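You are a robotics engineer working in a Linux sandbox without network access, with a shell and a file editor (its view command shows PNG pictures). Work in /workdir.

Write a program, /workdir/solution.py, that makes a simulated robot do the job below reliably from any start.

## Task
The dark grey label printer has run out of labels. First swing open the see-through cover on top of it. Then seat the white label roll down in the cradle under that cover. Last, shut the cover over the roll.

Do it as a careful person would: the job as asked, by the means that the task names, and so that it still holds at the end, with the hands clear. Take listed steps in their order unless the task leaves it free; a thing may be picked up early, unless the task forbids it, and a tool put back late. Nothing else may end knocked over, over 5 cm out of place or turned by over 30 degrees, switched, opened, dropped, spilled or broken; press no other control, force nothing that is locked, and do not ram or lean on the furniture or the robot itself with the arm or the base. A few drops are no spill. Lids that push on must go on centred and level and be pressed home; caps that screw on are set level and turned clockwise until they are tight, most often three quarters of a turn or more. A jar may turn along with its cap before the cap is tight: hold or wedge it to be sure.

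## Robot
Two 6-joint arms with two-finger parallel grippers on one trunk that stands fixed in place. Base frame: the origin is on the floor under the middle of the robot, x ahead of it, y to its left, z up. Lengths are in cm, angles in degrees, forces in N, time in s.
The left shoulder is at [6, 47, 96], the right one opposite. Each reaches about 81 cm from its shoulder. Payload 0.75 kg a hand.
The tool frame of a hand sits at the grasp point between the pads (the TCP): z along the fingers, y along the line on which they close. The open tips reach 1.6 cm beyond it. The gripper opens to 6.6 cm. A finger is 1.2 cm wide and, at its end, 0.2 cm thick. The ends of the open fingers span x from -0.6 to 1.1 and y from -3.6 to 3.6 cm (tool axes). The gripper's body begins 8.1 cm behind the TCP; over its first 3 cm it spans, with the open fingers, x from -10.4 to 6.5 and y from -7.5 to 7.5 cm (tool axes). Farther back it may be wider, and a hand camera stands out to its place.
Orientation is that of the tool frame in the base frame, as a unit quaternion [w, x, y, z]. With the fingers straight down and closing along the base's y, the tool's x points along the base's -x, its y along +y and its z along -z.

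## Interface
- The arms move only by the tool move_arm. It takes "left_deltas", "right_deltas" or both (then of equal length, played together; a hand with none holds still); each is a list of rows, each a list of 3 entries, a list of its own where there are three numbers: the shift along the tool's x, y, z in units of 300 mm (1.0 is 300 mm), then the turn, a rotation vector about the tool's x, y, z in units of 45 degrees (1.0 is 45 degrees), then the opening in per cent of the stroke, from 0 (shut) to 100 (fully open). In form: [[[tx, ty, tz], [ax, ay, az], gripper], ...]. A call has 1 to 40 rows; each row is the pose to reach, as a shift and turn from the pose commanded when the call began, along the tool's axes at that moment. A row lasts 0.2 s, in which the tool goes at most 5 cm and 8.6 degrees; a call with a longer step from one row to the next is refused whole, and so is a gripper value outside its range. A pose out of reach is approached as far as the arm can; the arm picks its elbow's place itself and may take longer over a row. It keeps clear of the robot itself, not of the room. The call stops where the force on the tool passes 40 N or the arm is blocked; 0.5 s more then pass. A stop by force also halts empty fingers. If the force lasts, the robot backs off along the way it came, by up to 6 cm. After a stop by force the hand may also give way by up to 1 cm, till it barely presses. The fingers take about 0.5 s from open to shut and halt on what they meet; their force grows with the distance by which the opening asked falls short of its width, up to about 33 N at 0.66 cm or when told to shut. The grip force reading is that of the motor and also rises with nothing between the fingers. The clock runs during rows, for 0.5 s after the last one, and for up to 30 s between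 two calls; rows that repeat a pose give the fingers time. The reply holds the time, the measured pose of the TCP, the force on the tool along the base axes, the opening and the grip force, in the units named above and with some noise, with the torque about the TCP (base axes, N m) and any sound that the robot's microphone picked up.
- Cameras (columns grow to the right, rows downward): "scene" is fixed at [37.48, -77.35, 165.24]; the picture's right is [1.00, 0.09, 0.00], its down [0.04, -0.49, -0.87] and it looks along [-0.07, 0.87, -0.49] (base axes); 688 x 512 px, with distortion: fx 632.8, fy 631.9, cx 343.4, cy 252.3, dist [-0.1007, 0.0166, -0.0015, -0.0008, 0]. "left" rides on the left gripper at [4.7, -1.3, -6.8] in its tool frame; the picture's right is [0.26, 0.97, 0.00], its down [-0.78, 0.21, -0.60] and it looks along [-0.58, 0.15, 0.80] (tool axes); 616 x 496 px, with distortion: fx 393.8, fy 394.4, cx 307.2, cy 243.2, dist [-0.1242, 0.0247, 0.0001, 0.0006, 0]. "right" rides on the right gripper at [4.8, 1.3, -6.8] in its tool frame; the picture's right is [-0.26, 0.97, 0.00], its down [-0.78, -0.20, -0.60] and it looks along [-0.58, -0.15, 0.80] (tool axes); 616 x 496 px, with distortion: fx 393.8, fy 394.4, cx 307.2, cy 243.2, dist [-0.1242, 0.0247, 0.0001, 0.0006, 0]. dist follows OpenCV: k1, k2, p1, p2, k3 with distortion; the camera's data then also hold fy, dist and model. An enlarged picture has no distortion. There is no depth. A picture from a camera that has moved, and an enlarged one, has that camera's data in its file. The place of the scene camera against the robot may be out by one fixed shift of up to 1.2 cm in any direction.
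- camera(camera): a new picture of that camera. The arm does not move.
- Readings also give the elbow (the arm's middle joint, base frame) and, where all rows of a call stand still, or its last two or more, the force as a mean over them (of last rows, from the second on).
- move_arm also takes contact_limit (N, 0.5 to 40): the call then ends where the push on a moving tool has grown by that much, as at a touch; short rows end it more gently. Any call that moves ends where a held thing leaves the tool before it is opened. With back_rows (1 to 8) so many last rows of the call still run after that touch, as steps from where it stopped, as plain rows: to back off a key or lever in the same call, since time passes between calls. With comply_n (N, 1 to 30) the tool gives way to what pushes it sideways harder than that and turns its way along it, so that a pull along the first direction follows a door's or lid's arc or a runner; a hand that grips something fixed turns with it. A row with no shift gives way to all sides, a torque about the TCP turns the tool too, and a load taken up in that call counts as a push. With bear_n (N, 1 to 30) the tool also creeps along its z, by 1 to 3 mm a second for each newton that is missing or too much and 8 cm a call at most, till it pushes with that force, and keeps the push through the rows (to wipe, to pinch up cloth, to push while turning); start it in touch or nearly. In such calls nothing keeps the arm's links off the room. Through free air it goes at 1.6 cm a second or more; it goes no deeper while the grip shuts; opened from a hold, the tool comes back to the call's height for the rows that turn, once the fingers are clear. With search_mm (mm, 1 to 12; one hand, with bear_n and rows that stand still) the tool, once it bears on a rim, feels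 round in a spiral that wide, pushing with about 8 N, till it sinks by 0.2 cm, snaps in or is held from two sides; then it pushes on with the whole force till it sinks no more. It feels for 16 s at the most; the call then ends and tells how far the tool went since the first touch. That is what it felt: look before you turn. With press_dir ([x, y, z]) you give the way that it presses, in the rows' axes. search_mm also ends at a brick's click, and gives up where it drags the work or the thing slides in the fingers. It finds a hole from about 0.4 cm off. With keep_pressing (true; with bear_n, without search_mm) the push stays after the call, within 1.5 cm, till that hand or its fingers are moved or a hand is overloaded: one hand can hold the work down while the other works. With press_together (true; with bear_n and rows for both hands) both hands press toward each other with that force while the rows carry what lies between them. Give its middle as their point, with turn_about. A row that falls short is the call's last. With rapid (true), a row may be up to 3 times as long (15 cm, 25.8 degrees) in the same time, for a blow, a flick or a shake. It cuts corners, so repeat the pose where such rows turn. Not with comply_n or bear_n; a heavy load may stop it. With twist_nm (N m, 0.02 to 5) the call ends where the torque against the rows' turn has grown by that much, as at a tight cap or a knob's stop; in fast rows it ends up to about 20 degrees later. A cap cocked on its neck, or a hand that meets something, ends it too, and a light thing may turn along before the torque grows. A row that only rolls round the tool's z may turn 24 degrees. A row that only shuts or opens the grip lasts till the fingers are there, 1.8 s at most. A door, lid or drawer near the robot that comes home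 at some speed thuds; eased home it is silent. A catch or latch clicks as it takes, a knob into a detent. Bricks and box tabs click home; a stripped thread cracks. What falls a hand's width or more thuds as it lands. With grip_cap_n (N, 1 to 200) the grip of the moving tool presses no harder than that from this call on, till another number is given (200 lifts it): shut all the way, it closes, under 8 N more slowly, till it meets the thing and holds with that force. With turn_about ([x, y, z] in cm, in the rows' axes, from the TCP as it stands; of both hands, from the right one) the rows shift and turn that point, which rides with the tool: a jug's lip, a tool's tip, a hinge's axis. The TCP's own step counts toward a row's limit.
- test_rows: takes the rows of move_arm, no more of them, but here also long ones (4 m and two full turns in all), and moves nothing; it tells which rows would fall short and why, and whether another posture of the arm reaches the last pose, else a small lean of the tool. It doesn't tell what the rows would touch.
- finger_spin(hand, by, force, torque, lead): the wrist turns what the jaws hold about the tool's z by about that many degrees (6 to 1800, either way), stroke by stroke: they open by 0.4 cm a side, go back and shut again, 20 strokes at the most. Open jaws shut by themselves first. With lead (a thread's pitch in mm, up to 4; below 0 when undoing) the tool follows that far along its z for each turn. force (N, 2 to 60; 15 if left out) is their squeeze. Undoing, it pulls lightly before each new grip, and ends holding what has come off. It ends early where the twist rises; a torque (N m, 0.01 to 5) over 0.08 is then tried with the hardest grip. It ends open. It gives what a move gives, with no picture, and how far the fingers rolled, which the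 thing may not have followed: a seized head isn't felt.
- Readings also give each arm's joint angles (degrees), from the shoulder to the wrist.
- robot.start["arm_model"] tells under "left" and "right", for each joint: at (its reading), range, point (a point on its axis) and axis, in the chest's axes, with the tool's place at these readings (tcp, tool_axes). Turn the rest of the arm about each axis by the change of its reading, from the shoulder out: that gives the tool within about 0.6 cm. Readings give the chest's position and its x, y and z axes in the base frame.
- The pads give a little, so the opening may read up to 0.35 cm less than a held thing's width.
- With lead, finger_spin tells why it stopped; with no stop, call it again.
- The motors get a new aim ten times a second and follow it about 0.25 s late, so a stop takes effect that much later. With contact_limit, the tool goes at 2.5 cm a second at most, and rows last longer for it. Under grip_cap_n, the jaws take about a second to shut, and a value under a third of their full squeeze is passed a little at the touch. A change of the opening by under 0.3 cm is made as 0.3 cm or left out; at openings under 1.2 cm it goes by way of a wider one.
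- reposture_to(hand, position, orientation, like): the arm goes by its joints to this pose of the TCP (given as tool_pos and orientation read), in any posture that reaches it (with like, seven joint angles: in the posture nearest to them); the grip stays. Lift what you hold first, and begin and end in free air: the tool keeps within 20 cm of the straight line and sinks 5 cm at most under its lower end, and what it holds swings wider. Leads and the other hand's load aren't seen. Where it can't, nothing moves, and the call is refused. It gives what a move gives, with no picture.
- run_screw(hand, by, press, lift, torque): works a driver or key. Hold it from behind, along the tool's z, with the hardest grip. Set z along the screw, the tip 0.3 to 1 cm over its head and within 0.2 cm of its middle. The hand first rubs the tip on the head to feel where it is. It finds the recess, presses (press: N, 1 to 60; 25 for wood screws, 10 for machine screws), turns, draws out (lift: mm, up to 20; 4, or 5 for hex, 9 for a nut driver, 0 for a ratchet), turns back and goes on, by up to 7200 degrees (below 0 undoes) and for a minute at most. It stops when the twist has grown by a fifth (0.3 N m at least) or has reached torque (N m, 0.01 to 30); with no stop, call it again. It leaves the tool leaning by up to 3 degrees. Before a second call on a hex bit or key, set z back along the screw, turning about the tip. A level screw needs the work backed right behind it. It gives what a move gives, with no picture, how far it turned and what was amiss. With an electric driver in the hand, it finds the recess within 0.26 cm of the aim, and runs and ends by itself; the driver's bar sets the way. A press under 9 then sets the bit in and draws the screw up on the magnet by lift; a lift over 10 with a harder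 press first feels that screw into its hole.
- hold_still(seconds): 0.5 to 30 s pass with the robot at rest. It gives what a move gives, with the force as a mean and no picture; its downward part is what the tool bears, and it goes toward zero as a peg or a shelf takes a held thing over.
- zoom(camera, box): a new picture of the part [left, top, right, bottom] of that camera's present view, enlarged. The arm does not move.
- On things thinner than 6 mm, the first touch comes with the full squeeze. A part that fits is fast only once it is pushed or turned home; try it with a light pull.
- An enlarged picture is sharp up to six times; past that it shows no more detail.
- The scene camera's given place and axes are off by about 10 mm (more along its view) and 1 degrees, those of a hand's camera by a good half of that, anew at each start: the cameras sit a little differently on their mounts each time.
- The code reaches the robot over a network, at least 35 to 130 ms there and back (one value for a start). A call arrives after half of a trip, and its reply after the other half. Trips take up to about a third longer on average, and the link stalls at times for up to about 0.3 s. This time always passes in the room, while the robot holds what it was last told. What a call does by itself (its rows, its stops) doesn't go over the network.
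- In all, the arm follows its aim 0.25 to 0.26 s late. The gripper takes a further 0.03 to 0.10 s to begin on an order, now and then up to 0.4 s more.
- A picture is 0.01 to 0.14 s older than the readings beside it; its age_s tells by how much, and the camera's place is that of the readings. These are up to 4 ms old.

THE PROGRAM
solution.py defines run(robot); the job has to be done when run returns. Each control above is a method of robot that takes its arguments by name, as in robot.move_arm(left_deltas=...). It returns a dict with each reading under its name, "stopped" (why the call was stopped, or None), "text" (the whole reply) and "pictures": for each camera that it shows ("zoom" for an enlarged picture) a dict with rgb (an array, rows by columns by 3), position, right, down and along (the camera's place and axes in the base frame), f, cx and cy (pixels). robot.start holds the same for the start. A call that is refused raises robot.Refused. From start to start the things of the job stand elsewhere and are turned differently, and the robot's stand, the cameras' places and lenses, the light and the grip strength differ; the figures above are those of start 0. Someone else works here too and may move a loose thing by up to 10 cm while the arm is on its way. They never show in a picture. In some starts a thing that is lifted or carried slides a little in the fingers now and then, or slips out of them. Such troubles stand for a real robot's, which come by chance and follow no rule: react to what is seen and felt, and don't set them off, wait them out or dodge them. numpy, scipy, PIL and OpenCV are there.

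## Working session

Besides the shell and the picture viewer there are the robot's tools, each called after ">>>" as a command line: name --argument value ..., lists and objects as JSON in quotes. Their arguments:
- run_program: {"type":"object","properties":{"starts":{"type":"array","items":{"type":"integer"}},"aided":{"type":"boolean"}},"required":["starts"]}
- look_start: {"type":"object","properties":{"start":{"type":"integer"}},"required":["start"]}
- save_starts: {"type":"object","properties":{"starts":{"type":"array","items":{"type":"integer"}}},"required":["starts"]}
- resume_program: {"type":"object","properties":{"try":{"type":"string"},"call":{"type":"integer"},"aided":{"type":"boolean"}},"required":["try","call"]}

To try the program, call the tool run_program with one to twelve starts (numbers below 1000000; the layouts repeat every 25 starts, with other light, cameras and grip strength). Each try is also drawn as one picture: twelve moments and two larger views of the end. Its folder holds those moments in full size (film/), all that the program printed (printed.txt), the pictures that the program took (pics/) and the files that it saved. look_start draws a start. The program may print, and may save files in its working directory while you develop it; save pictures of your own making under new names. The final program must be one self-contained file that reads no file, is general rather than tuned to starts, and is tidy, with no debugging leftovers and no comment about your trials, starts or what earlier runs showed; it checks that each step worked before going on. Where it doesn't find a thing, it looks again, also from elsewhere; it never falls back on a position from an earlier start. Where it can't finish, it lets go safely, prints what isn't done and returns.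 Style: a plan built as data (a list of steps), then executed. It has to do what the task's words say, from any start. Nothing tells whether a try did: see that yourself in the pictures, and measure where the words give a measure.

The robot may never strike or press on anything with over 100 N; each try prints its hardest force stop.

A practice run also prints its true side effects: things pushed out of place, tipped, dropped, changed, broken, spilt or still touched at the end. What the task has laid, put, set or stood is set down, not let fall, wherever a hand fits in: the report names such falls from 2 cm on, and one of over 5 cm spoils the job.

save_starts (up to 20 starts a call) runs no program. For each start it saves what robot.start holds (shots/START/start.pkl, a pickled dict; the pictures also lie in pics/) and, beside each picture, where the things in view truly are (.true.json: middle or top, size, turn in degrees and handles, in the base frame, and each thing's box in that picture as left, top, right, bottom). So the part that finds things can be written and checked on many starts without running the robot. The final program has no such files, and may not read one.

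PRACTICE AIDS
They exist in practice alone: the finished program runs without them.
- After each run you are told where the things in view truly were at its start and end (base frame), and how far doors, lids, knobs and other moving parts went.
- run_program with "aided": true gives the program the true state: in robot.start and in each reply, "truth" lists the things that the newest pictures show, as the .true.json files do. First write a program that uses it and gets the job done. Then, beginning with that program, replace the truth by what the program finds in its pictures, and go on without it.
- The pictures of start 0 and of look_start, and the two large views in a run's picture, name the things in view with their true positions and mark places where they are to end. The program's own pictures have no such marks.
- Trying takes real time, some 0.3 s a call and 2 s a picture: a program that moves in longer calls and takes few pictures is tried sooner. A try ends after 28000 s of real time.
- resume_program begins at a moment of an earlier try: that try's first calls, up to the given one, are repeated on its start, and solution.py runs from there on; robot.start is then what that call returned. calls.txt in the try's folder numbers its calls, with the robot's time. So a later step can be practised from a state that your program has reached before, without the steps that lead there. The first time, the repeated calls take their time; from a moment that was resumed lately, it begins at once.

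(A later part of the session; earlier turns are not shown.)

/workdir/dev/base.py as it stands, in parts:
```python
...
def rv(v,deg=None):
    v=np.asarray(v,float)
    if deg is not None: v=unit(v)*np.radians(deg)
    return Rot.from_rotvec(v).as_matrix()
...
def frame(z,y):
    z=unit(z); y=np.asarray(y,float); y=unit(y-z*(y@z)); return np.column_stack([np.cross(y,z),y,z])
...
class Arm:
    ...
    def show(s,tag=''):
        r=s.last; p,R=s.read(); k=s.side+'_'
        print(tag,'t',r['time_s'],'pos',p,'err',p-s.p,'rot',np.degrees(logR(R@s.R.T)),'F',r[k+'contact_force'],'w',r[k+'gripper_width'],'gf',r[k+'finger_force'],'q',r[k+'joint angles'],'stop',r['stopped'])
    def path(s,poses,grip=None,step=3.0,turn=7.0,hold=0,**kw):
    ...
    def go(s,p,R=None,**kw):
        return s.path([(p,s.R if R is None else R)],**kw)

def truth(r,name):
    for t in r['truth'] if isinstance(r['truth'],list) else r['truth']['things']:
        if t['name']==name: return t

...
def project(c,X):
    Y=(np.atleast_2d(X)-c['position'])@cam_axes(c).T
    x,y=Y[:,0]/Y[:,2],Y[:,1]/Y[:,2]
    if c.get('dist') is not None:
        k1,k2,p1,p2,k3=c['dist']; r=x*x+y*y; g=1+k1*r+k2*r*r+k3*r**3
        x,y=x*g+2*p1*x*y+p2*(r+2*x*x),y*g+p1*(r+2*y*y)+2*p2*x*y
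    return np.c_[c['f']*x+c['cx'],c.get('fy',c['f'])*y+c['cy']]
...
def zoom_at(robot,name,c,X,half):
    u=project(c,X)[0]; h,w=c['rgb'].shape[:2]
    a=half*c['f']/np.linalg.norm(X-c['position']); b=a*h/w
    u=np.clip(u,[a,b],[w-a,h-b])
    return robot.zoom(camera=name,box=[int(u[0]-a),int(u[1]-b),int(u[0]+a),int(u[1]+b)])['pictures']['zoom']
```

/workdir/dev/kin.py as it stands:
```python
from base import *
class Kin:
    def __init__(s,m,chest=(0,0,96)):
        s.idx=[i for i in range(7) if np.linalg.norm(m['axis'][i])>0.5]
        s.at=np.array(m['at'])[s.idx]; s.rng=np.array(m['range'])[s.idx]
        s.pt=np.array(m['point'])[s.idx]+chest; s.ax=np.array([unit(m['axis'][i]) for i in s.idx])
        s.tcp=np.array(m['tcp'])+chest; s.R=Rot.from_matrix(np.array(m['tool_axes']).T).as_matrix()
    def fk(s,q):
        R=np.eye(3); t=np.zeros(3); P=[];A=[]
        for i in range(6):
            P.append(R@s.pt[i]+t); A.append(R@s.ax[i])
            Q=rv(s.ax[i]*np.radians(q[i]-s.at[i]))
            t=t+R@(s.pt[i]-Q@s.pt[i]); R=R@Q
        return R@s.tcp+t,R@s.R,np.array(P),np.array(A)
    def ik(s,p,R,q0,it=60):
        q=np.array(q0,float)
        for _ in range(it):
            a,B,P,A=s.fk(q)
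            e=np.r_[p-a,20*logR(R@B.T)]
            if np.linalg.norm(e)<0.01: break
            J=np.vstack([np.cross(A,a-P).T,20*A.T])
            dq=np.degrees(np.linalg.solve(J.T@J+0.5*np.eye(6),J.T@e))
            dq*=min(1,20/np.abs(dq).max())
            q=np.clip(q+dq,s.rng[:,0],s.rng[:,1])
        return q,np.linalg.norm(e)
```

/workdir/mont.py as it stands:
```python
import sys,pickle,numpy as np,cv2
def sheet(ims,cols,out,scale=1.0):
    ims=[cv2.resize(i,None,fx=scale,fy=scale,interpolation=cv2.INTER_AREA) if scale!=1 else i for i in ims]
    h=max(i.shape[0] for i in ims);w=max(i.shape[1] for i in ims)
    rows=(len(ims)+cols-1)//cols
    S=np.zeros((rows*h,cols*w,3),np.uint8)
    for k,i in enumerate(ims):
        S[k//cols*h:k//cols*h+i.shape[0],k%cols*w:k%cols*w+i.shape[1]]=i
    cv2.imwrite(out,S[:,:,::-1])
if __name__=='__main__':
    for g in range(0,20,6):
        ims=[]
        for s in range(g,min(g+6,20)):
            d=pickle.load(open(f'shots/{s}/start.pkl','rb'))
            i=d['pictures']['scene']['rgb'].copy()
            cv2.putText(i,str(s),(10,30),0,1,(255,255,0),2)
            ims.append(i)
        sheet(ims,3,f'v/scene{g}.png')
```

>>> run_program --starts '[3,8,15,16,6,0]' --aided true

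```text
start 3: the program ran to its end; ended at 0 s after 3 calls; force stops 0; side effects: none; picture: runs/003_start3/film.png
truly, at the start (base frame, cm): label printer roll cover middle [48.0, 6.1, 104.2], turned to -0.0 degrees (shut 0.0, open 90.0); label roll middle [43.9, 44.0, 93.1], turned 59.0 degrees; label printer roll cradle top [48.0, 4.8, 98.5], turned -180.0 degrees; label printer print button middle [43.5, 13.5, 98.8], slid to -0.0 (shut 0.0, open 0.4); label printer product dial middle [52.2, 13.0, 99.6], turned to 0.0 degrees (shut 0.0, open 120.0); label printer middle [48.0, 11.7, 96.2], turned -180.0 degrees; label printer cord middle [53.3, -2.1, 92.0]
truly, at the end (base frame, cm): label printer roll cover middle [48.0, 6.1, 104.2], turned to -0.0 degrees (shut 0.0, open 90.0); label roll middle [43.9, 44.0, 93.1], turned 59.0 degrees; label printer roll cradle top [48.0, 4.8, 98.5], turned -180.0 degrees; label printer print button middle [43.5, 13.5, 98.8], slid to -0.0 (shut 0.0, open 0.4); label printer product dial middle [52.2, 13.0, 99.6], turned to 0.0 degrees (shut 0.0, open 120.0); label printer middle [48.0, 11.7, 96.2], turned -180.0 degrees; label printer cord middle [53.3, -2.1, 92.0]
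truly, parts that move: label printer roll cover turns from 0 (shut) to 90 (open) degrees: -0 at the start, -0 to -0 on the way, -0 at the end; label printer print button slides from 0 (shut) to 4 (open) mm: -0 at the start, -0 to -0 on the way, -0 at the end; label printer product dial turns from 0 (shut) to 120 (open) degrees: 0 at the start, 0 to 0 on the way, 0 at the end

start 8: the program ran to its end; ended at 0 s after 3 calls; force stops 0; side effects: none; picture: runs/003_start8/film.png
truly, at the start (base frame, cm): label printer roll cover middle [48.0, 1.1, 104.2], turned to -0.0 degrees (shut 0.0, open 90.0); label roll middle [46.5, 32.6, 93.1], turned -159.0 degrees; label printer roll cradle top [48.0, -0.2, 98.5], turned -180.0 degrees; label printer print button middle [43.5, 8.5, 98.8], slid to -0.0 (shut 0.0, open 0.4); label printer product dial middle [52.2, 8.0, 99.6], turned to 0.0 degrees (shut 0.0, open 120.0); label printer middle [48.0, 6.7, 96.2], turned -180.0 degrees; label printer cord middle [53.3, -7.1, 92.0]
truly, at the end (base frame, cm): label printer roll cover middle [48.0, 1.1, 104.2], turned to -0.0 degrees (shut 0.0, open 90.0); label roll middle [46.5, 32.6, 93.1], turned -159.0 degrees; label printer roll cradle top [48.0, -0.2, 98.5], turned -180.0 degrees; label printer print button middle [43.5, 8.5, 98.8], slid to -0.0 (shut 0.0, open 0.4); label printer product dial middle [52.2, 8.0, 99.6], turned to 0.0 degrees (shut 0.0, open 120.0); label printer middle [48.0, 6.7, 96.2], turned -180.0 degrees; label printer cord middle [53.3, -7.1, 92.0]
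truly, parts that move: label printer roll cover turns from 0 (shut) to 90 (open) degrees: -0 at the start, -0 to -0 on the way, -0 at the end; label printer print button slides from 0 (shut) to 4 (open) mm: -0 at the start, -0 to -0 on the way, -0 at the end; label printer product dial turns from 0 (shut) to 120 (open) degrees: 0 at the start, 0 to 0 on the way, 0 at the end

start 15: the program ran to its end; ended at 0 s after 3 calls; force stops 0; side effects: none; picture: runs/003_start15/film.png
truly, at the start (base frame, cm): label printer roll cover middle [48.0, 6.1, 104.2], turned to -0.0 degrees (shut 0.0, open 90.0); label roll middle [39.8, 32.7, 93.1], turned -12.0 degrees; label printer print button middle [43.5, 13.5, 98.8], slid to -0.0 (shut 0.0, open 0.4); label printer product dial middle [52.2, 13.0, 99.6], turned to 0.0 degrees (shut 0.0, open 120.0); label printer middle [48.0, 11.7, 96.2], turned -180.0 degrees; label printer cord middle [53.3, -2.1, 92.0]
truly, at the end (base frame, cm): label printer roll cover middle [48.0, 6.1, 104.2], turned to -0.0 degrees (shut 0.0, open 90.0); label roll middle [39.8, 32.7, 93.1], turned -12.0 degrees; label printer print button middle [43.5, 13.5, 98.8], slid to -0.0 (shut 0.0, open 0.4); label printer product dial middle [52.2, 13.0, 99.6], turned to 0.0 degrees (shut 0.0, open 120.0); label printer middle [48.0, 11.7, 96.2], turned -180.0 degrees; label printer cord middle [53.3, -2.1, 92.0]
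truly, parts that move: label printer roll cover turns from 0 (shut) to 90 (open) degrees: -0 at the start, -0 to -0 on the way, -0 at the end; label printer print button slides from 0 (shut) to 4 (open) mm: -0 at the start, -0 to -0 on the way, -0 at the end; label printer product dial turns from 0 (shut) to 120 (open) degrees: 0 at the start, 0 to 0 on the way, 0 at the end

start 16: the program ran to its end; ended at 0 s after 3 calls; force stops 0; side effects: none; picture: runs/003_start16/film.png
truly, at the start (base frame, cm): label printer roll cover middle [43.0, 6.1, 104.2], turned to -0.0 degrees (shut 0.0, open 90.0); label roll middle [40.5, 40.8, 93.1], turned -149.0 degrees; label printer print button middle [38.5, 13.5, 98.8], slid to -0.0 (shut 0.0, open 0.4); label printer product dial middle [47.2, 13.0, 99.6], turned to 0.0 degrees (shut 0.0, open 120.0); label printer middle [43.0, 11.7, 96.2], turned -180.0 degrees; label printer cord middle [48.3, -2.1, 92.0]; folded newspaper middle [69.7, -34.5, 114.9], turned -90.0 degrees; folded newspaper middle [69.8, -35.0, 112.7], turned 88.0 degrees; folded newspaper middle [69.8, -34.9, 110.5], turned -92.0 degrees; rumpled newspaper middle [70.0, -34.5, 116.9], turned -87.0 degrees; rumpled newspaper middle [69.0, -56.5, 104.6], turned -90.0 degrees; folded newspaper middle [70.1, -34.9, 106.2], turned -88.0 degrees; folded newspaper middle [70.4, -34.1, 108.4], turned 90.0 degrees; folded newspaper middle [69.5, -56.6, 101.8], turned -90.0 degrees; folded newspaper middle [70.3, -34.3, 104.0], turned -92.0 degrees; folded newspaper middle [69.6, -57.1, 99.6], turned -88.0 degrees
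truly, at the end (base frame, cm): label printer roll cover middle [43.0, 6.1, 104.2], turned to -0.0 degrees (shut 0.0, open 90.0); label roll middle [40.5, 40.8, 93.1], turned -149.0 degrees; label printer print button middle [38.5, 13.5, 98.8], slid to -0.0 (shut 0.0, open 0.4); label printer product dial middle [47.2, 13.0, 99.6], turned to 0.0 degrees (shut 0.0, open 120.0); label printer middle [43.0, 11.7, 96.2], turned -180.0 degrees; label printer cord middle [48.3, -2.1, 92.0]; folded newspaper middle [69.7, -34.5, 114.9], turned -90.0 degrees; folded newspaper middle [69.8, -35.0, 112.7], turned 88.0 degrees; folded newspaper middle [69.8, -34.9, 110.5], turned -92.0 degrees; rumpled newspaper middle [70.0, -34.5, 116.9], turned -87.0 degrees; rumpled newspaper middle [69.0, -56.5, 104.6], turned -90.0 degrees; folded newspaper middle [70.1, -34.9, 106.2], turned -88.0 degrees; folded newspaper middle [70.4, -34.1, 108.4], turned 90.0 degrees; folded newspaper middle [69.5, -56.6, 101.8], turned -90.0 degrees; folded newspaper middle [70.3, -34.3, 104.0], turned -92.0 degrees; folded newspaper middle [69.6, -57.1, 99.6], turned -88.0 degrees
truly, parts that move: label printer roll cover turns from 0 (shut) to 90 (open) degrees: -0 at the start, -0 to -0 on the way, -0 at the end; label printer print button slides from 0 (shut) to 4 (open) mm: -0 at the start, -0 to -0 on the way, -0 at the end; label printer product dial turns from 0 (shut) to 120 (open) degrees: 0 at the start, 0 to 0 on the way, 0 at the end

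start 6: the program ran to its end; ended at 0 s after 3 calls; force stops 0; side effects: none; picture: runs/003_start6/film.png
truly, at the start (base frame, cm): label printer roll cover middle [48.0, 1.1, 104.2], turned to -0.0 degrees (shut 0.0, open 90.0); label roll middle [35.6, 34.5, 93.1], turned 73.0 degrees; label printer roll cradle top [48.0, -0.2, 98.5], turned -180.0 degrees; label printer print button middle [43.5, 8.5, 98.8], slid to -0.0 (shut 0.0, open 0.4); briquette press ram middle [73.0, 35.5, 109.2], slid to 0.0 (shut -0.2, open 5.0)
truly, at the end (base frame, cm): label printer roll cover middle [48.0, 1.1, 104.2], turned to -0.0 degrees (shut 0.0, open 90.0); label roll middle [35.6, 34.5, 93.1], turned 73.0 degrees; label printer roll cradle top [48.0, -0.2, 98.5], turned -180.0 degrees; label printer print button middle [43.5, 8.5, 98.8], slid to -0.0 (shut 0.0, open 0.4); briquette press ram middle [73.0, 35.5, 109.2], slid to 0.0 (shut -0.2, open 5.0)
truly, parts that move: label printer roll cover turns from 0 (shut) to 90 (open) degrees: -0 at the start, -0 to -0 on the way, -0 at the end; label printer print button slides from 0 (shut) to 4 (open) mm: -0 at the start, -0 to -0 on the way, -0 at the end; briquette press ram slides from -2 (shut) to 50 (open) mm: 0 at the start, 0 to 0 on the way, 0 at the end

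start 0: the program ran to its end; ended at 0 s after 3 calls; force stops 0; side effects: none; picture: runs/003_start0/film.png
truly, at the start (base frame, cm): label printer roll cover middle [43.0, 6.1, 104.2], turned to -0.0 degrees (shut 0.0, open 90.0); label roll middle [37.4, 44.8, 93.1], turned -50.0 degrees; label printer roll cradle top [43.0, 4.8, 98.5], turned -180.0 degrees; label printer print button middle [38.5, 13.5, 98.8], slid to -0.0 (shut 0.0, open 0.4); label printer middle [43.0, 11.7, 96.2], turned -180.0 degrees; briquette press ram middle [68.0, 40.5, 109.2], slid to 0.0 (shut -0.2, open 5.0); folded newspaper middle [69.7, -34.5, 114.9], turned -90.0 degrees; folded newspaper middle [69.8, -35.0, 112.7], turned 88.0 degrees; folded newspaper middle [69.8, -34.9, 110.5], turned -92.0 degrees; rumpled newspaper middle [69.0, -56.5, 104.6], turned -90.0 degrees; rumpled newspaper middle [70.0, -34.5, 116.9], turned -87.0 degrees; folded newspaper middle [69.5, -56.6, 101.8], turned -90.0 degrees; folded newspaper middle [70.1, -34.9, 106.2], turned -88.0 degrees; folded newspaper middle [70.4, -34.1, 108.4], turned 90.0 degrees; folded newspaper middle [70.3, -34.3, 104.0], turned -92.0 degrees; folded newspaper middle [69.6, -57.1, 99.6], turned -88.0 degrees
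truly, at the end (base frame, cm): label printer roll cover middle [43.0, 6.1, 104.2], turned to -0.0 degrees (shut 0.0, open 90.0); label roll middle [37.4, 44.8, 93.1], turned -50.0 degrees; label printer roll cradle top [43.0, 4.8, 98.5], turned -180.0 degrees; label printer print button middle [38.5, 13.5, 98.8], slid to -0.0 (shut 0.0, open 0.4); label printer middle [43.0, 11.7, 96.2], turned -180.0 degrees; briquette press ram middle [68.0, 40.5, 109.2], slid to 0.0 (shut -0.2, open 5.0); folded newspaper middle [69.7, -34.5, 114.9], turned -90.0 degrees; folded newspaper middle [69.8, -35.0, 112.7], turned 88.0 degrees; folded newspaper middle [69.8, -34.9, 110.5], turned -92.0 degrees; rumpled newspaper middle [69.0, -56.5, 104.6], turned -90.0 degrees; rumpled newspaper middle [70.0, -34.5, 116.9], turned -87.0 degrees; folded newspaper middle [69.5, -56.6, 101.8], turned -90.0 degrees; folded newspaper middle [70.1, -34.9, 106.2], turned -88.0 degrees; folded newspaper middle [70.4, -34.1, 108.4], turned 90.0 degrees; folded newspaper middle [70.3, -34.3, 104.0], turned -92.0 degrees; folded newspaper middle [69.6, -57.1, 99.6], turned -88.0 degrees
truly, parts that move: label printer roll cover turns from 0 (shut) to 90 (open) degrees: -0 at the start, -0 to -0 on the way, -0 at the end; label printer print button slides from 0 (shut) to 4 (open) mm: -0 at the start, -0 to -0 on the way, -0 at the end; briquette press ram slides from -2 (shut) to 50 (open) mm: 0 at the start, 0 to 0 on the way, 0 at the end
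```

```bash
cd /workdir; python3 - <<'E'
import pickle
from mont import sheet
A=[pickle.load(open(f'runs/003_start{s}/log.pkl','rb')) for s in [3,8,15,16,6,0]]
sheet([a[1][0]['rgb'] for a in A],3,'v/a.png')
sheet([a[1][1]['rgb'] for a in A],3,'v/b.png')
sheet([a[1][2]['rgb'] for a in A],3,'v/c.png',0.5)
E
```

```text
(no output)
```

View /workdir/v/a.png

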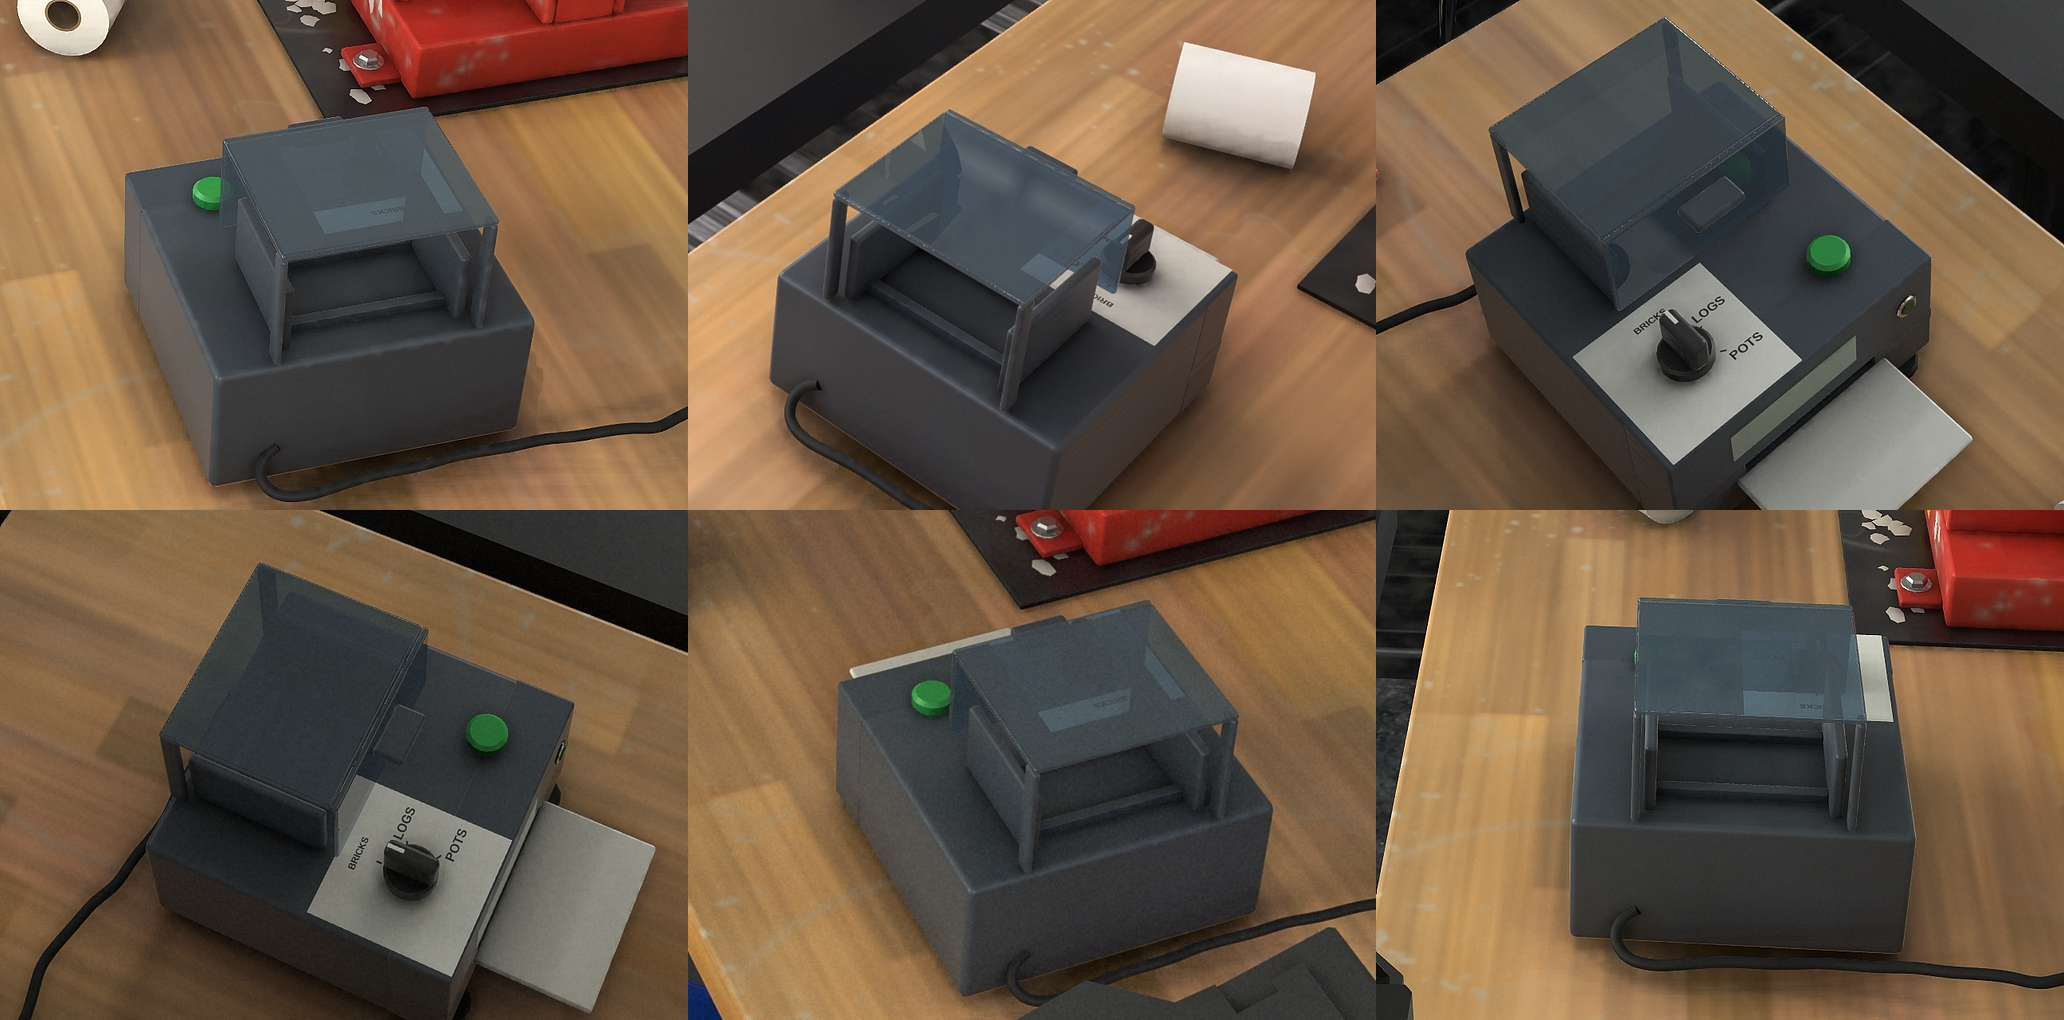

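View /workdir/v/b.png

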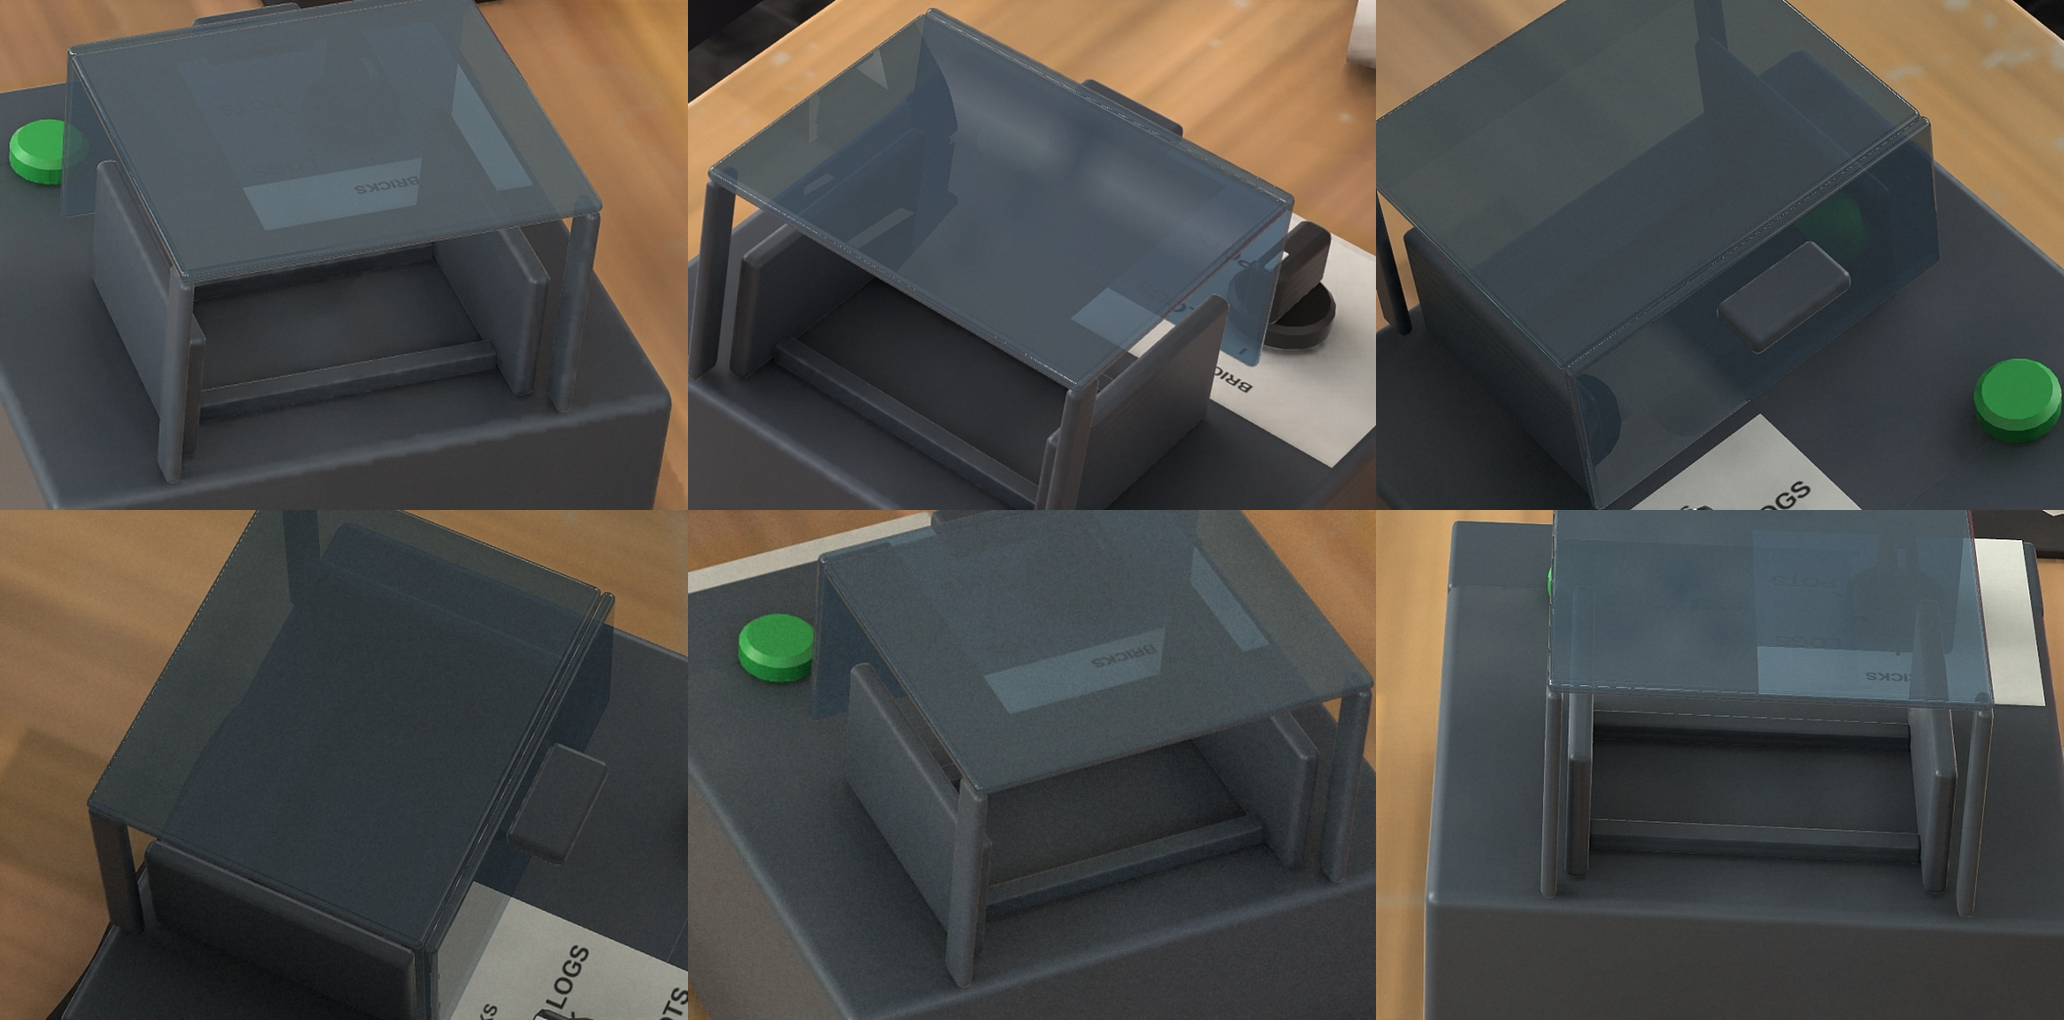

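View /workdir/v/c.png

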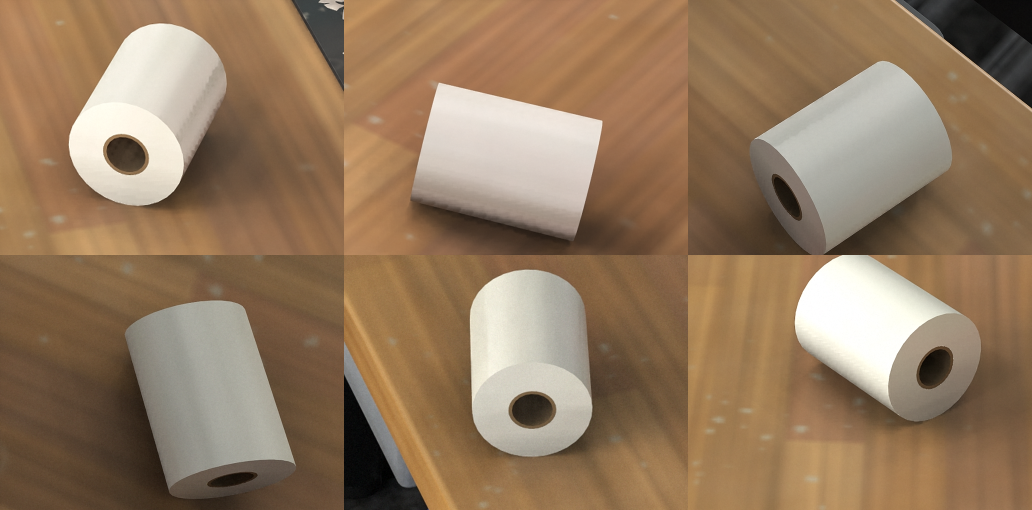

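```bash
cd /workdir/dev; cat > ba.py <<'E'
from base import *
from scipy.optimize import least_squares
S=[3,8,15,16,6,0]
A=[pickle.load(open(f'../runs/003_start{s}/log.pkl','rb')) for s in S]
off=lambda k:np.array([k%3*688,k//3*510])
obs={ # (tile,level): name->px
(0,0):dict(bBL=(217,376),bBR=(533,320),bFL=(126,173),cBL=(281,257),cBR=(498,223),cFR=(432,108),cFL=(224,141),btn=(211,190),tFL=(291,124),tFR=(339,117),wL=(221,225),fBL=(213,486),fBR=(517,428)),
(2,0):dict(pBR=(1573,357),pBL=(1700,263),pFL=(1802,360),pFR=(1674,464),btn=(1828,252),cBR=(1490,131),cBL=(1665,18),cFL=(1783,116),cFR=(1602,243),bBR=(1466,254),bFR=(1672,478),bFL=(1930,259),tBR=(1678,210),tBL=(1727,176),tFL=(1745,192),tFR=(1697,231),wR=(1617,309),wL=(1788,186),yFL=(1972,436)),
(3,0):dict(pBR=(307,912),pBL=(372,782),pFL=(513,838),pFR=(452,976),btn=(487,731),cBR=(161,738),cBL=(261,563),cFL=(427,628),cFR=(335,810),bBR=(147,848),bFR=(454,988),bFL=(574,703),tBR=(375,755),tBL=(399,705),tFL=(425,714),tFR=(403,766),yFL=(656,846),yFR=(590,1010),wR=(337,856)),
(1,0):dict(cBL=(834,193),cBR=(1026,307),cFR=(1133,213),cFL=(949,111),bBL=(779,273),bBR=(1056,449),bFR=(1237,273),pBR=(1154,346),pFR=(1231,268),tFL=(1031,146),tFR=(1077,170),fBL=(771,380),wR=(1116,293)),
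(4,0):dict(cBL=(1032,767),cBR=(1238,718),cFR=(1150,600),cFL=(954,651),bBL=(971,893),bBR=(1273,805),bFL=(837,684),btn=(931,695),fBL=(963,995),yFL=(850,669)),
(5,0):dict(cBL=(1633,714),cBR=(1866,720),cFL=(1639,599),cFR=(1851,606),bBL=(1571,819),bBR=(1915,833),bFL=(1585,627),bFR=(1888,636),pBR=(1892,721),pFR=(1882,635),fBL=(1570,936),fBR=(1903,951)),
(0,1):dict(kLF=(105,162),kRB=(540,280),kLB=(198,342),rBRt=(496,351),rBRu=(492,340),rBRb=(497,366),kRBb=(525,396),postL=(172,483),postR=(563,411)),
(1,1):dict(kRF=(1220,296),kLB=(749,262),kRB=(1055,440),rBLt=(776,349),rBLu=(788,339),rBLb=(777,362),kLBb=(738,376),kRFb=(1207,420)),
(4,1):dict(kLF=(861,663),kRB=(1310,758),rBRt=(1263,824),rBRu=(1255,813),rBRb=(1262,840),kRBb=(1294,868),postL=(960,988),postR=(1335,882)),
(5,1):dict(kLB=(1580,756),kRB=(1946,772),kLBb=(1577,876),kRBb=(1935,892),postL=(1548,897),postR=(1966,916),rBLt=(1591,833),rBLu=(1592,819),rBLb=(1590,850),rBRt=(1919,846),rBRu=(1917,831),rBRb=(1918,862),rFLt=(1593,724),rFLb=(1593,739),rFRt=(1910,735),rFRb=(1910,751)),
(3,1):dict(kRB=(152,843),kRF=(413,953)),
}
names=sorted({n for o in obs.values() for n in o})
def cam(k,l,x):
    c=dict(A[k][1][l]); R=rv(x[:3])
    for a in('right','down','along'): c[a]=R@c[a]
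    c['position']=c['position']+x[3:]-[A[k][0][0],A[k][0][1],98.5]; return c
def res(x):
    X=dict(zip(names,x[36:].reshape(-1,3))); r=[]
    for (k,l),o in obs.items():
        c=cam(k,l,x[6*k:6*k+6])
        for n,u in o.items(): r+=list((project(c,X[n])[0]-(np.array(u)-off(k)))/(1+l))
    for k in range(6): r+=list(x[6*k:6*k+3]/0.02)+list(x[6*k+3:6*k+6]/1.0)
    r+=list((X['btn']-[-4.5,13.5,0.8])*50)
    for n in ['pBR','pBL','pFL','pFR','bBL','bBR','bFL','bFR']: r.append(X[n][2]*10)
    for n in ['rFLb','rFRb']: r.append(X[n][2]*10)
    for a,b in [('rFLt','rFLb'),('rFRt','rFRb')]: r.append((X[a][1]-X[b][1])*10)
    r+=[(X['bBL'][0]+8.45)*20,(X['bBR'][0]-8.45)*20,(X['bFL'][0]+8.45)*20,(X['bFR'][0]-8.45)*20]
    r+=list(x[36:]*1e-3)
    return np.array(r)
x0=np.r_[np.zeros(36),np.tile([0,6,2],len(names))]
s=least_squares(res,x0,loss='soft_l1')
print(np.sqrt(np.mean(s.fun**2)))
for n,X in zip(names,s.x[36:].reshape(-1,3)): print(n,X)
print(np.c_[np.degrees(s.x[:36].reshape(6,6)[:,:3]),s.x[:36].reshape(6,6)[:,3:]])
pickle.dump([[cam(k,l,s.x[6*k:6*k+6]) for l in range(2)] for k in range(6)],open('bacams.pkl','wb'))
E
python3 ba.py
```

```text
0.7300392131247625
bBL [-8.42  0.06  0.12]
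bBR [ 8.42  0.18 -0.03]
bFL [-8.42 17.   -0.02]
bFR [ 8.55 17.22 -0.08]
btn [-4.51 13.5   0.79]
cBL [-5.51  0.09  7.15]
cBR [5.48 0.07 6.98]
cFL [-5.41  9.46  7.18]
cFR [5.54 9.41 7.18]
fBL [-8.37  0.1  -7.57]
fBR [ 8.47  0.04 -7.52]
kLB [-4.61  0.92  4.18]
kLBb [-4.58  0.97  0.25]
kLF [-4.83  7.91  4.58]
kRB [4.57 1.01 4.11]
kRBb [4.62 1.01 0.16]
kRF [4.57 8.43 4.15]
kRFb [6.23 5.56 2.9 ]
pBL [0.28 9.05 0.  ]
pBR [8.15 9.09 0.13]
pFL [ 0.24 16.89  0.03]
pFR [ 8.18 16.92  0.2 ]
postL [-5.31  0.23  0.09]
postR [5.35 0.17 0.15]
rBLb [-4.25  2.23  0.1 ]
rBLt [-4.23  2.08  0.74]
rBLu [-4.21  2.57  0.8 ]
rBRb [4.27 2.13 0.27]
rBRt [4.26 2.23 0.74]
rBRu [4.21 2.54 0.9 ]
rFLb [-4.21  7.01  0.  ]
rFLt [-4.22  7.01  0.51]
rFRb [4.36 7.03 0.  ]
rFRt [4.32 7.03 0.54]
tBL [-1.48  9.71  6.09]
tBR [1.59 9.79 6.27]
tFL [-1.36 11.14  6.27]
tFR [ 1.49 11.25  6.08]
wL [-5.37  9.5   1.68]
wR [5.52 9.43 1.76]
yFL [-4.91 23.51 -5.19]
yFR [ 5.87 23.52 -2.78]
[[-0.34 -0.1  -0.18  0.57 -0.71  0.48]
 [ 0.93 -0.51  0.2  -0.31  0.2   0.19]
 [-0.14  0.99  0.61 -1.09 -0.22 -1.79]
 [-0.6   0.12 -0.21  0.06 -0.94 -0.07]
 [ 0.12  0.92 -0.31  0.3  -0.16 -0.49]
 [-0.68  0.97  0.08  0.3  -0.96 -0.05]]
```

```bash
cd /workdir/dev; cat > r1.py <<'E'
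from kin import *
d=pickle.load(open('../shots/8/start.pkl','rb'))
K=Kin(d['arm_model']['left']); q0=K.at
def tz(yaw,down): 
    a,b=np.radians([yaw,down]); return np.array([np.cos(a)*np.cos(b),np.sin(a)*np.cos(b),-np.sin(b)])
for piv in [(48,-5),(43,5),(43,-5),(48,5)]:
  P=np.array([*piv,99.0]); print(piv)
  for flip in (1,-1):
    q=np.array([60,10,70,60,70,-60*flip])
    for ang in (0,45,90):
        p=P+rv([1,0,0],ang if ang else 1e-9)@[-5,8.2,5.3]
        z=tz(-10-ang*20/90,15); R=frame(z,np.cross([0,0,1],z)*flip)
        q,e=K.ik(p,R,q); print(flip,ang,q,round(e,2))
  for g,b in [(40,15),(35,15),(30,20)]:
    for h in (0,6):
        R=rv([1,0,0],-b)@frame(tz(0,90-g),[0,1,0]); p=P+[0,4.8,2.6+h]-0.6*R[:,2]
        q,e=K.ik(p,R,[50,30,40,30,60,0]); print('place',g,b,h,q,round(e,2),R[:,2])
E
python3 r1.py
```

```text
(48, -5)
1 0 [ 66.    22.11  91.63  91.44 -53.21 -71.39] 0.0
1 45 [ 66.47  25.04  78.34  98.01 -44.99 -86.02] 0.0
1 90 [ 66.92  35.22  63.81 103.12 -36.56 -95.19] 0.0
-1 0 [ 74.8   13.28 130.27 175.    63.06 -37.09] 38.98
-1 45 [ 73.34  18.12 112.78 175.    52.7  -49.54] 36.38
-1 90 [ 71.81  30.06  92.66 175.    41.72 -57.15] 33.47
place 40 15 0 [ 56.27  34.36  56.76 -30.13  57.6   70.93] 0.0 [ 0.64 -0.2  -0.74]
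place 40 15 6 [ 56.27  36.03  42.3  -27.03  68.84  64.09] 0.0 [ 0.64 -0.2  -0.74]
place 35 15 0 [ 54.81  35.96  51.96 -23.13  61.68  65.02] 0.0 [ 0.57 -0.21 -0.79]
place 35 15 6 [ 54.81  39.38  34.23 -20.98  74.96  59.25] 0.0 [ 0.57 -0.21 -0.79]
place 30 20 0 [ 52.34  34.61  53.42 -14.43  59.25  61.45] 0.0 [ 0.5  -0.3  -0.81]
place 30 20 6 [ 52.34  37.75  36.27 -12.95  72.86  57.83] 0.01 [ 0.5  -0.3  -0.81]
(43, 5)
1 0 [ 66.87   3.54 118.94  85.45 -54.21 -60.59] 0.0
1 45 [ 67.4    4.86 108.05  88.74 -45.31 -72.48] 0.01
1 90 [ 67.88  13.67  98.62  85.28 -36.51 -72.76] 0.01
-1 0 [ 79.73  -7.37 157.09 175.    67.01 -30.89] 40.23
-1 45 [ 76.04  -1.85 139.12 175.    56.17 -42.56] 36.01
-1 90 [ 72.72  10.24 120.98 175.    45.19 -45.83] 30.87
place 40 15 0 [ 54.32  11.28  93.06 -34.76  45.38  77.89] 0.0 [ 0.64 -0.2  -0.74]
place 40 15 6 [ 54.32   9.5   83.91 -29.85  54.63  70.27] 0.0 [ 0.64 -0.2  -0.74]
place 35 15 0 [ 52.49  11.97  90.03 -26.    47.89  69.6 ] 0.01 [ 0.57 -0.21 -0.79]
place 35 15 6 [ 52.48  10.66  80.3  -22.55  57.98  63.92] 0.0 [ 0.57 -0.21 -0.79]
place 30 20 0 [ 49.33  11.07  90.39 -15.08  45.5   62.1 ] 0.0 [ 0.5  -0.3  -0.81]
place 30 20 6 [ 49.33   9.87  80.51 -12.89  56.26  58.65] 0.0 [ 0.5  -0.3  -0.81]
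(43, -5)
1 0 [ 72.17  19.05  96.52  92.66 -58.75 -68.97] 0.0
1 45 [ 72.25  21.63  83.79  96.95 -50.28 -82.3 ] 0.0
1 90 [ 72.2   31.33  70.52  99.38 -41.1  -89.16] 0.0
-1 0 [ 83.91   7.01 141.57 175.    68.88 -32.69] 42.5
-1 45 [ 80.76  12.93 122.72 175.    58.98 -45.31] 38.74
-1 90 [ 77.87  25.39 102.14 175.    47.77 -52.42] 34.72
place 40 15 0 [ 61.12  28.09  67.35 -34.    56.51  78.55] 0.0 [ 0.64 -0.2  -0.74]
place 40 15 6 [ 61.12  28.17  55.73 -30.63  66.27  71.53] 0.0 [ 0.64 -0.2  -0.74]
place 35 15 0 [ 59.52  28.97  63.88 -26.71  59.2   72.33] 0.0 [ 0.57 -0.21 -0.79]
place 35 15 6 [ 59.52  29.84  50.92 -24.24  70.12  66.58] 0.0 [ 0.57 -0.21 -0.79]
place 30 20 0 [ 56.97  27.34  65.66 -18.11  55.77  68.38] 0.0 [ 0.5  -0.3  -0.81]
place 30 20 6 [ 56.97  28.11  52.91 -16.18  67.21  64.36] 0.01 [ 0.5  -0.3  -0.81]
(48, 5)
1 0 [ 59.4    7.27 113.92  81.97 -47.77 -61.34] 0.0
1 45 [ 60.48   8.7  102.89  87.36 -38.87 -74.15] 0.0
1 90 [ 61.66  17.41  93.04  85.02 -30.58 -75.17] 0.01
-1 0 [ 67.49   0.94 143.42 175.    59.14 -34.87] 35.13
-1 45 [ 66.52   4.38 127.9  175.    48.21 -45.91] 32.53
-1 90 [ 65.23  15.11 111.18 175.    37.83 -48.99] 28.59
place 40 15 0 [ 49.    17.09  84.65 -30.21  44.79  69.75] 0.0 [ 0.64 -0.2  -0.74]
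place 40 15 6 [ 49.    15.77  75.05 -25.83  54.44  63.02] 0.0 [ 0.64 -0.2  -0.74]
place 35 15 0 [ 47.38  18.14  81.02 -21.79  48.47  61.9 ] 0.0 [ 0.57 -0.21 -0.79]
place 35 15 6 [ 47.38  17.36  70.69 -18.94  58.89  57.11] 0.0 [ 0.57 -0.21 -0.79]
place 30 20 0 [ 44.43  17.63  80.9  -10.82  47.28  54.7 ] 0.0 [ 0.5  -0.3  -0.81]
place 30 20 6 [44.43 16.99 70.36 -9.33 58.29 52.25] 0.0 [ 0.5  -0.3  -0.81]
```

```bash
cd /workdir/dev; cat >> kin.py <<'E'
    def solve(s,p,R,ref=None):
        """Joint angles with the wrist bent forward (fifth joint positive)."""
        best=None
        w=p-20*R[:,2]-s.pt[1]
        a=np.degrees(np.arctan2(w[1],w[0]))*s.ax[0][2]
        for q4 in (0,-80,80):
            for q6 in (0,-110,110):
                q,e=s.ik(p,R,[a,15,70,q4,60,q6])
                if e<0.05 and q[4]>0: return q,e
                if best is None or e<best[1]: best=(q,e)
        return best
def tz(yaw,down): 
    a,b=np.radians([yaw,down]); return np.array([np.cos(a)*np.cos(b),np.sin(a)*np.cos(b),-np.sin(b)])
def joints(A): return np.array(A.last[A.side+'_joint angles'])[[0,1,3,4,5,6]]
def swing(A,K,p,R,**kw):
    q0,_=K.ik(A.p,A.R,joints(A)); q1,e=K.solve(p,R); assert e<0.05,(q1,e)
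    n=int(np.abs(q1-q0).max()/4)+2
    poses=[K.fk(q0+(q1-q0)*t)[:2] for t in np.linspace(0,1,n)[1:]]
    print('swing',q0,q1,'minz',min(x[0][2] for x in poses))
    return A.path(poses,**kw)
E
cat > ex3.py <<'E'
def run(robot):
    L=Arm(robot,'left'); K=Kin(robot.start['arm_model']['left'])
    cov=truth(robot.start,'label printer roll cover'); P=np.array(cov['pivot'])
    sc=robot.start['pictures']['scene']
    log=[]
    def pose(ang,x,yz=(8.2,5.2)):
        z=tz(-5-ang*20/90,15); return P+rv(np.radians([ang,0,0]))@[x,*yz],frame(z,-np.cross([0,0,1],z))
    def pic(tag):
        r=robot.camera(camera='left'); log.append((tag,L.last,r['pictures']['left']))
        c=truth(r,'label printer roll cover'); print('   cover',c and c['now'], truth(r,'label printer') and truth(r,'label printer')['centre'])
    p,R=pose(0,-12)
    swing(L,K,p+[0,0,14],R,grip=0); L.show(); pic('hi')
    L.go(p,R,hold=2); L.show(); pic('pre')
    zoom_at(robot,'scene',sc,P+[-8,6,4],25)
    L.go(*pose(0,-7),step=1,hold=2); L.show(); pic('near')
    L.go(*pose(0,-5),step=0.5,hold=2); L.show(); pic('in')
    zoom_at(robot,'scene',sc,P+[-4,6,4],12)
    for a in (5,10,20,30):
        L.go(*pose(a,-5),step=0.5,hold=2); L.show(str(a)); pic(a)
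    for a in (25,20):
        L.go(*pose(a,-5),step=0.5,hold=2); L.show(str(a)); pic(a)
    for a in (40,50,60,70,80,90,95):
        L.go(*pose(a,-5),step=0.5,hold=2); L.show(str(a)); pic(a)
    zoom_at(robot,'scene',sc,P+[-4,0,4],20)
    for a in (85,75,60,45,30,15,5,0,-4):
        L.go(*pose(a,-5),step=0.5,hold=2); L.show(str(a)); pic(a)
    L.go(*pose(0,-12),step=1,hold=2); L.show(); pic('out')
    pickle.dump(log,open('log.pkl','wb'))
E
cat > mk.sh <<'E'
#!/bin/bash
cd /workdir/dev; cat "$@" | grep -v '^from \(base\|kin\|vis\) import' > ../solution.py
E
chmod +x mk.sh; ./mk.sh base.py kin.py ex3.py
```

```text
(no output)
```

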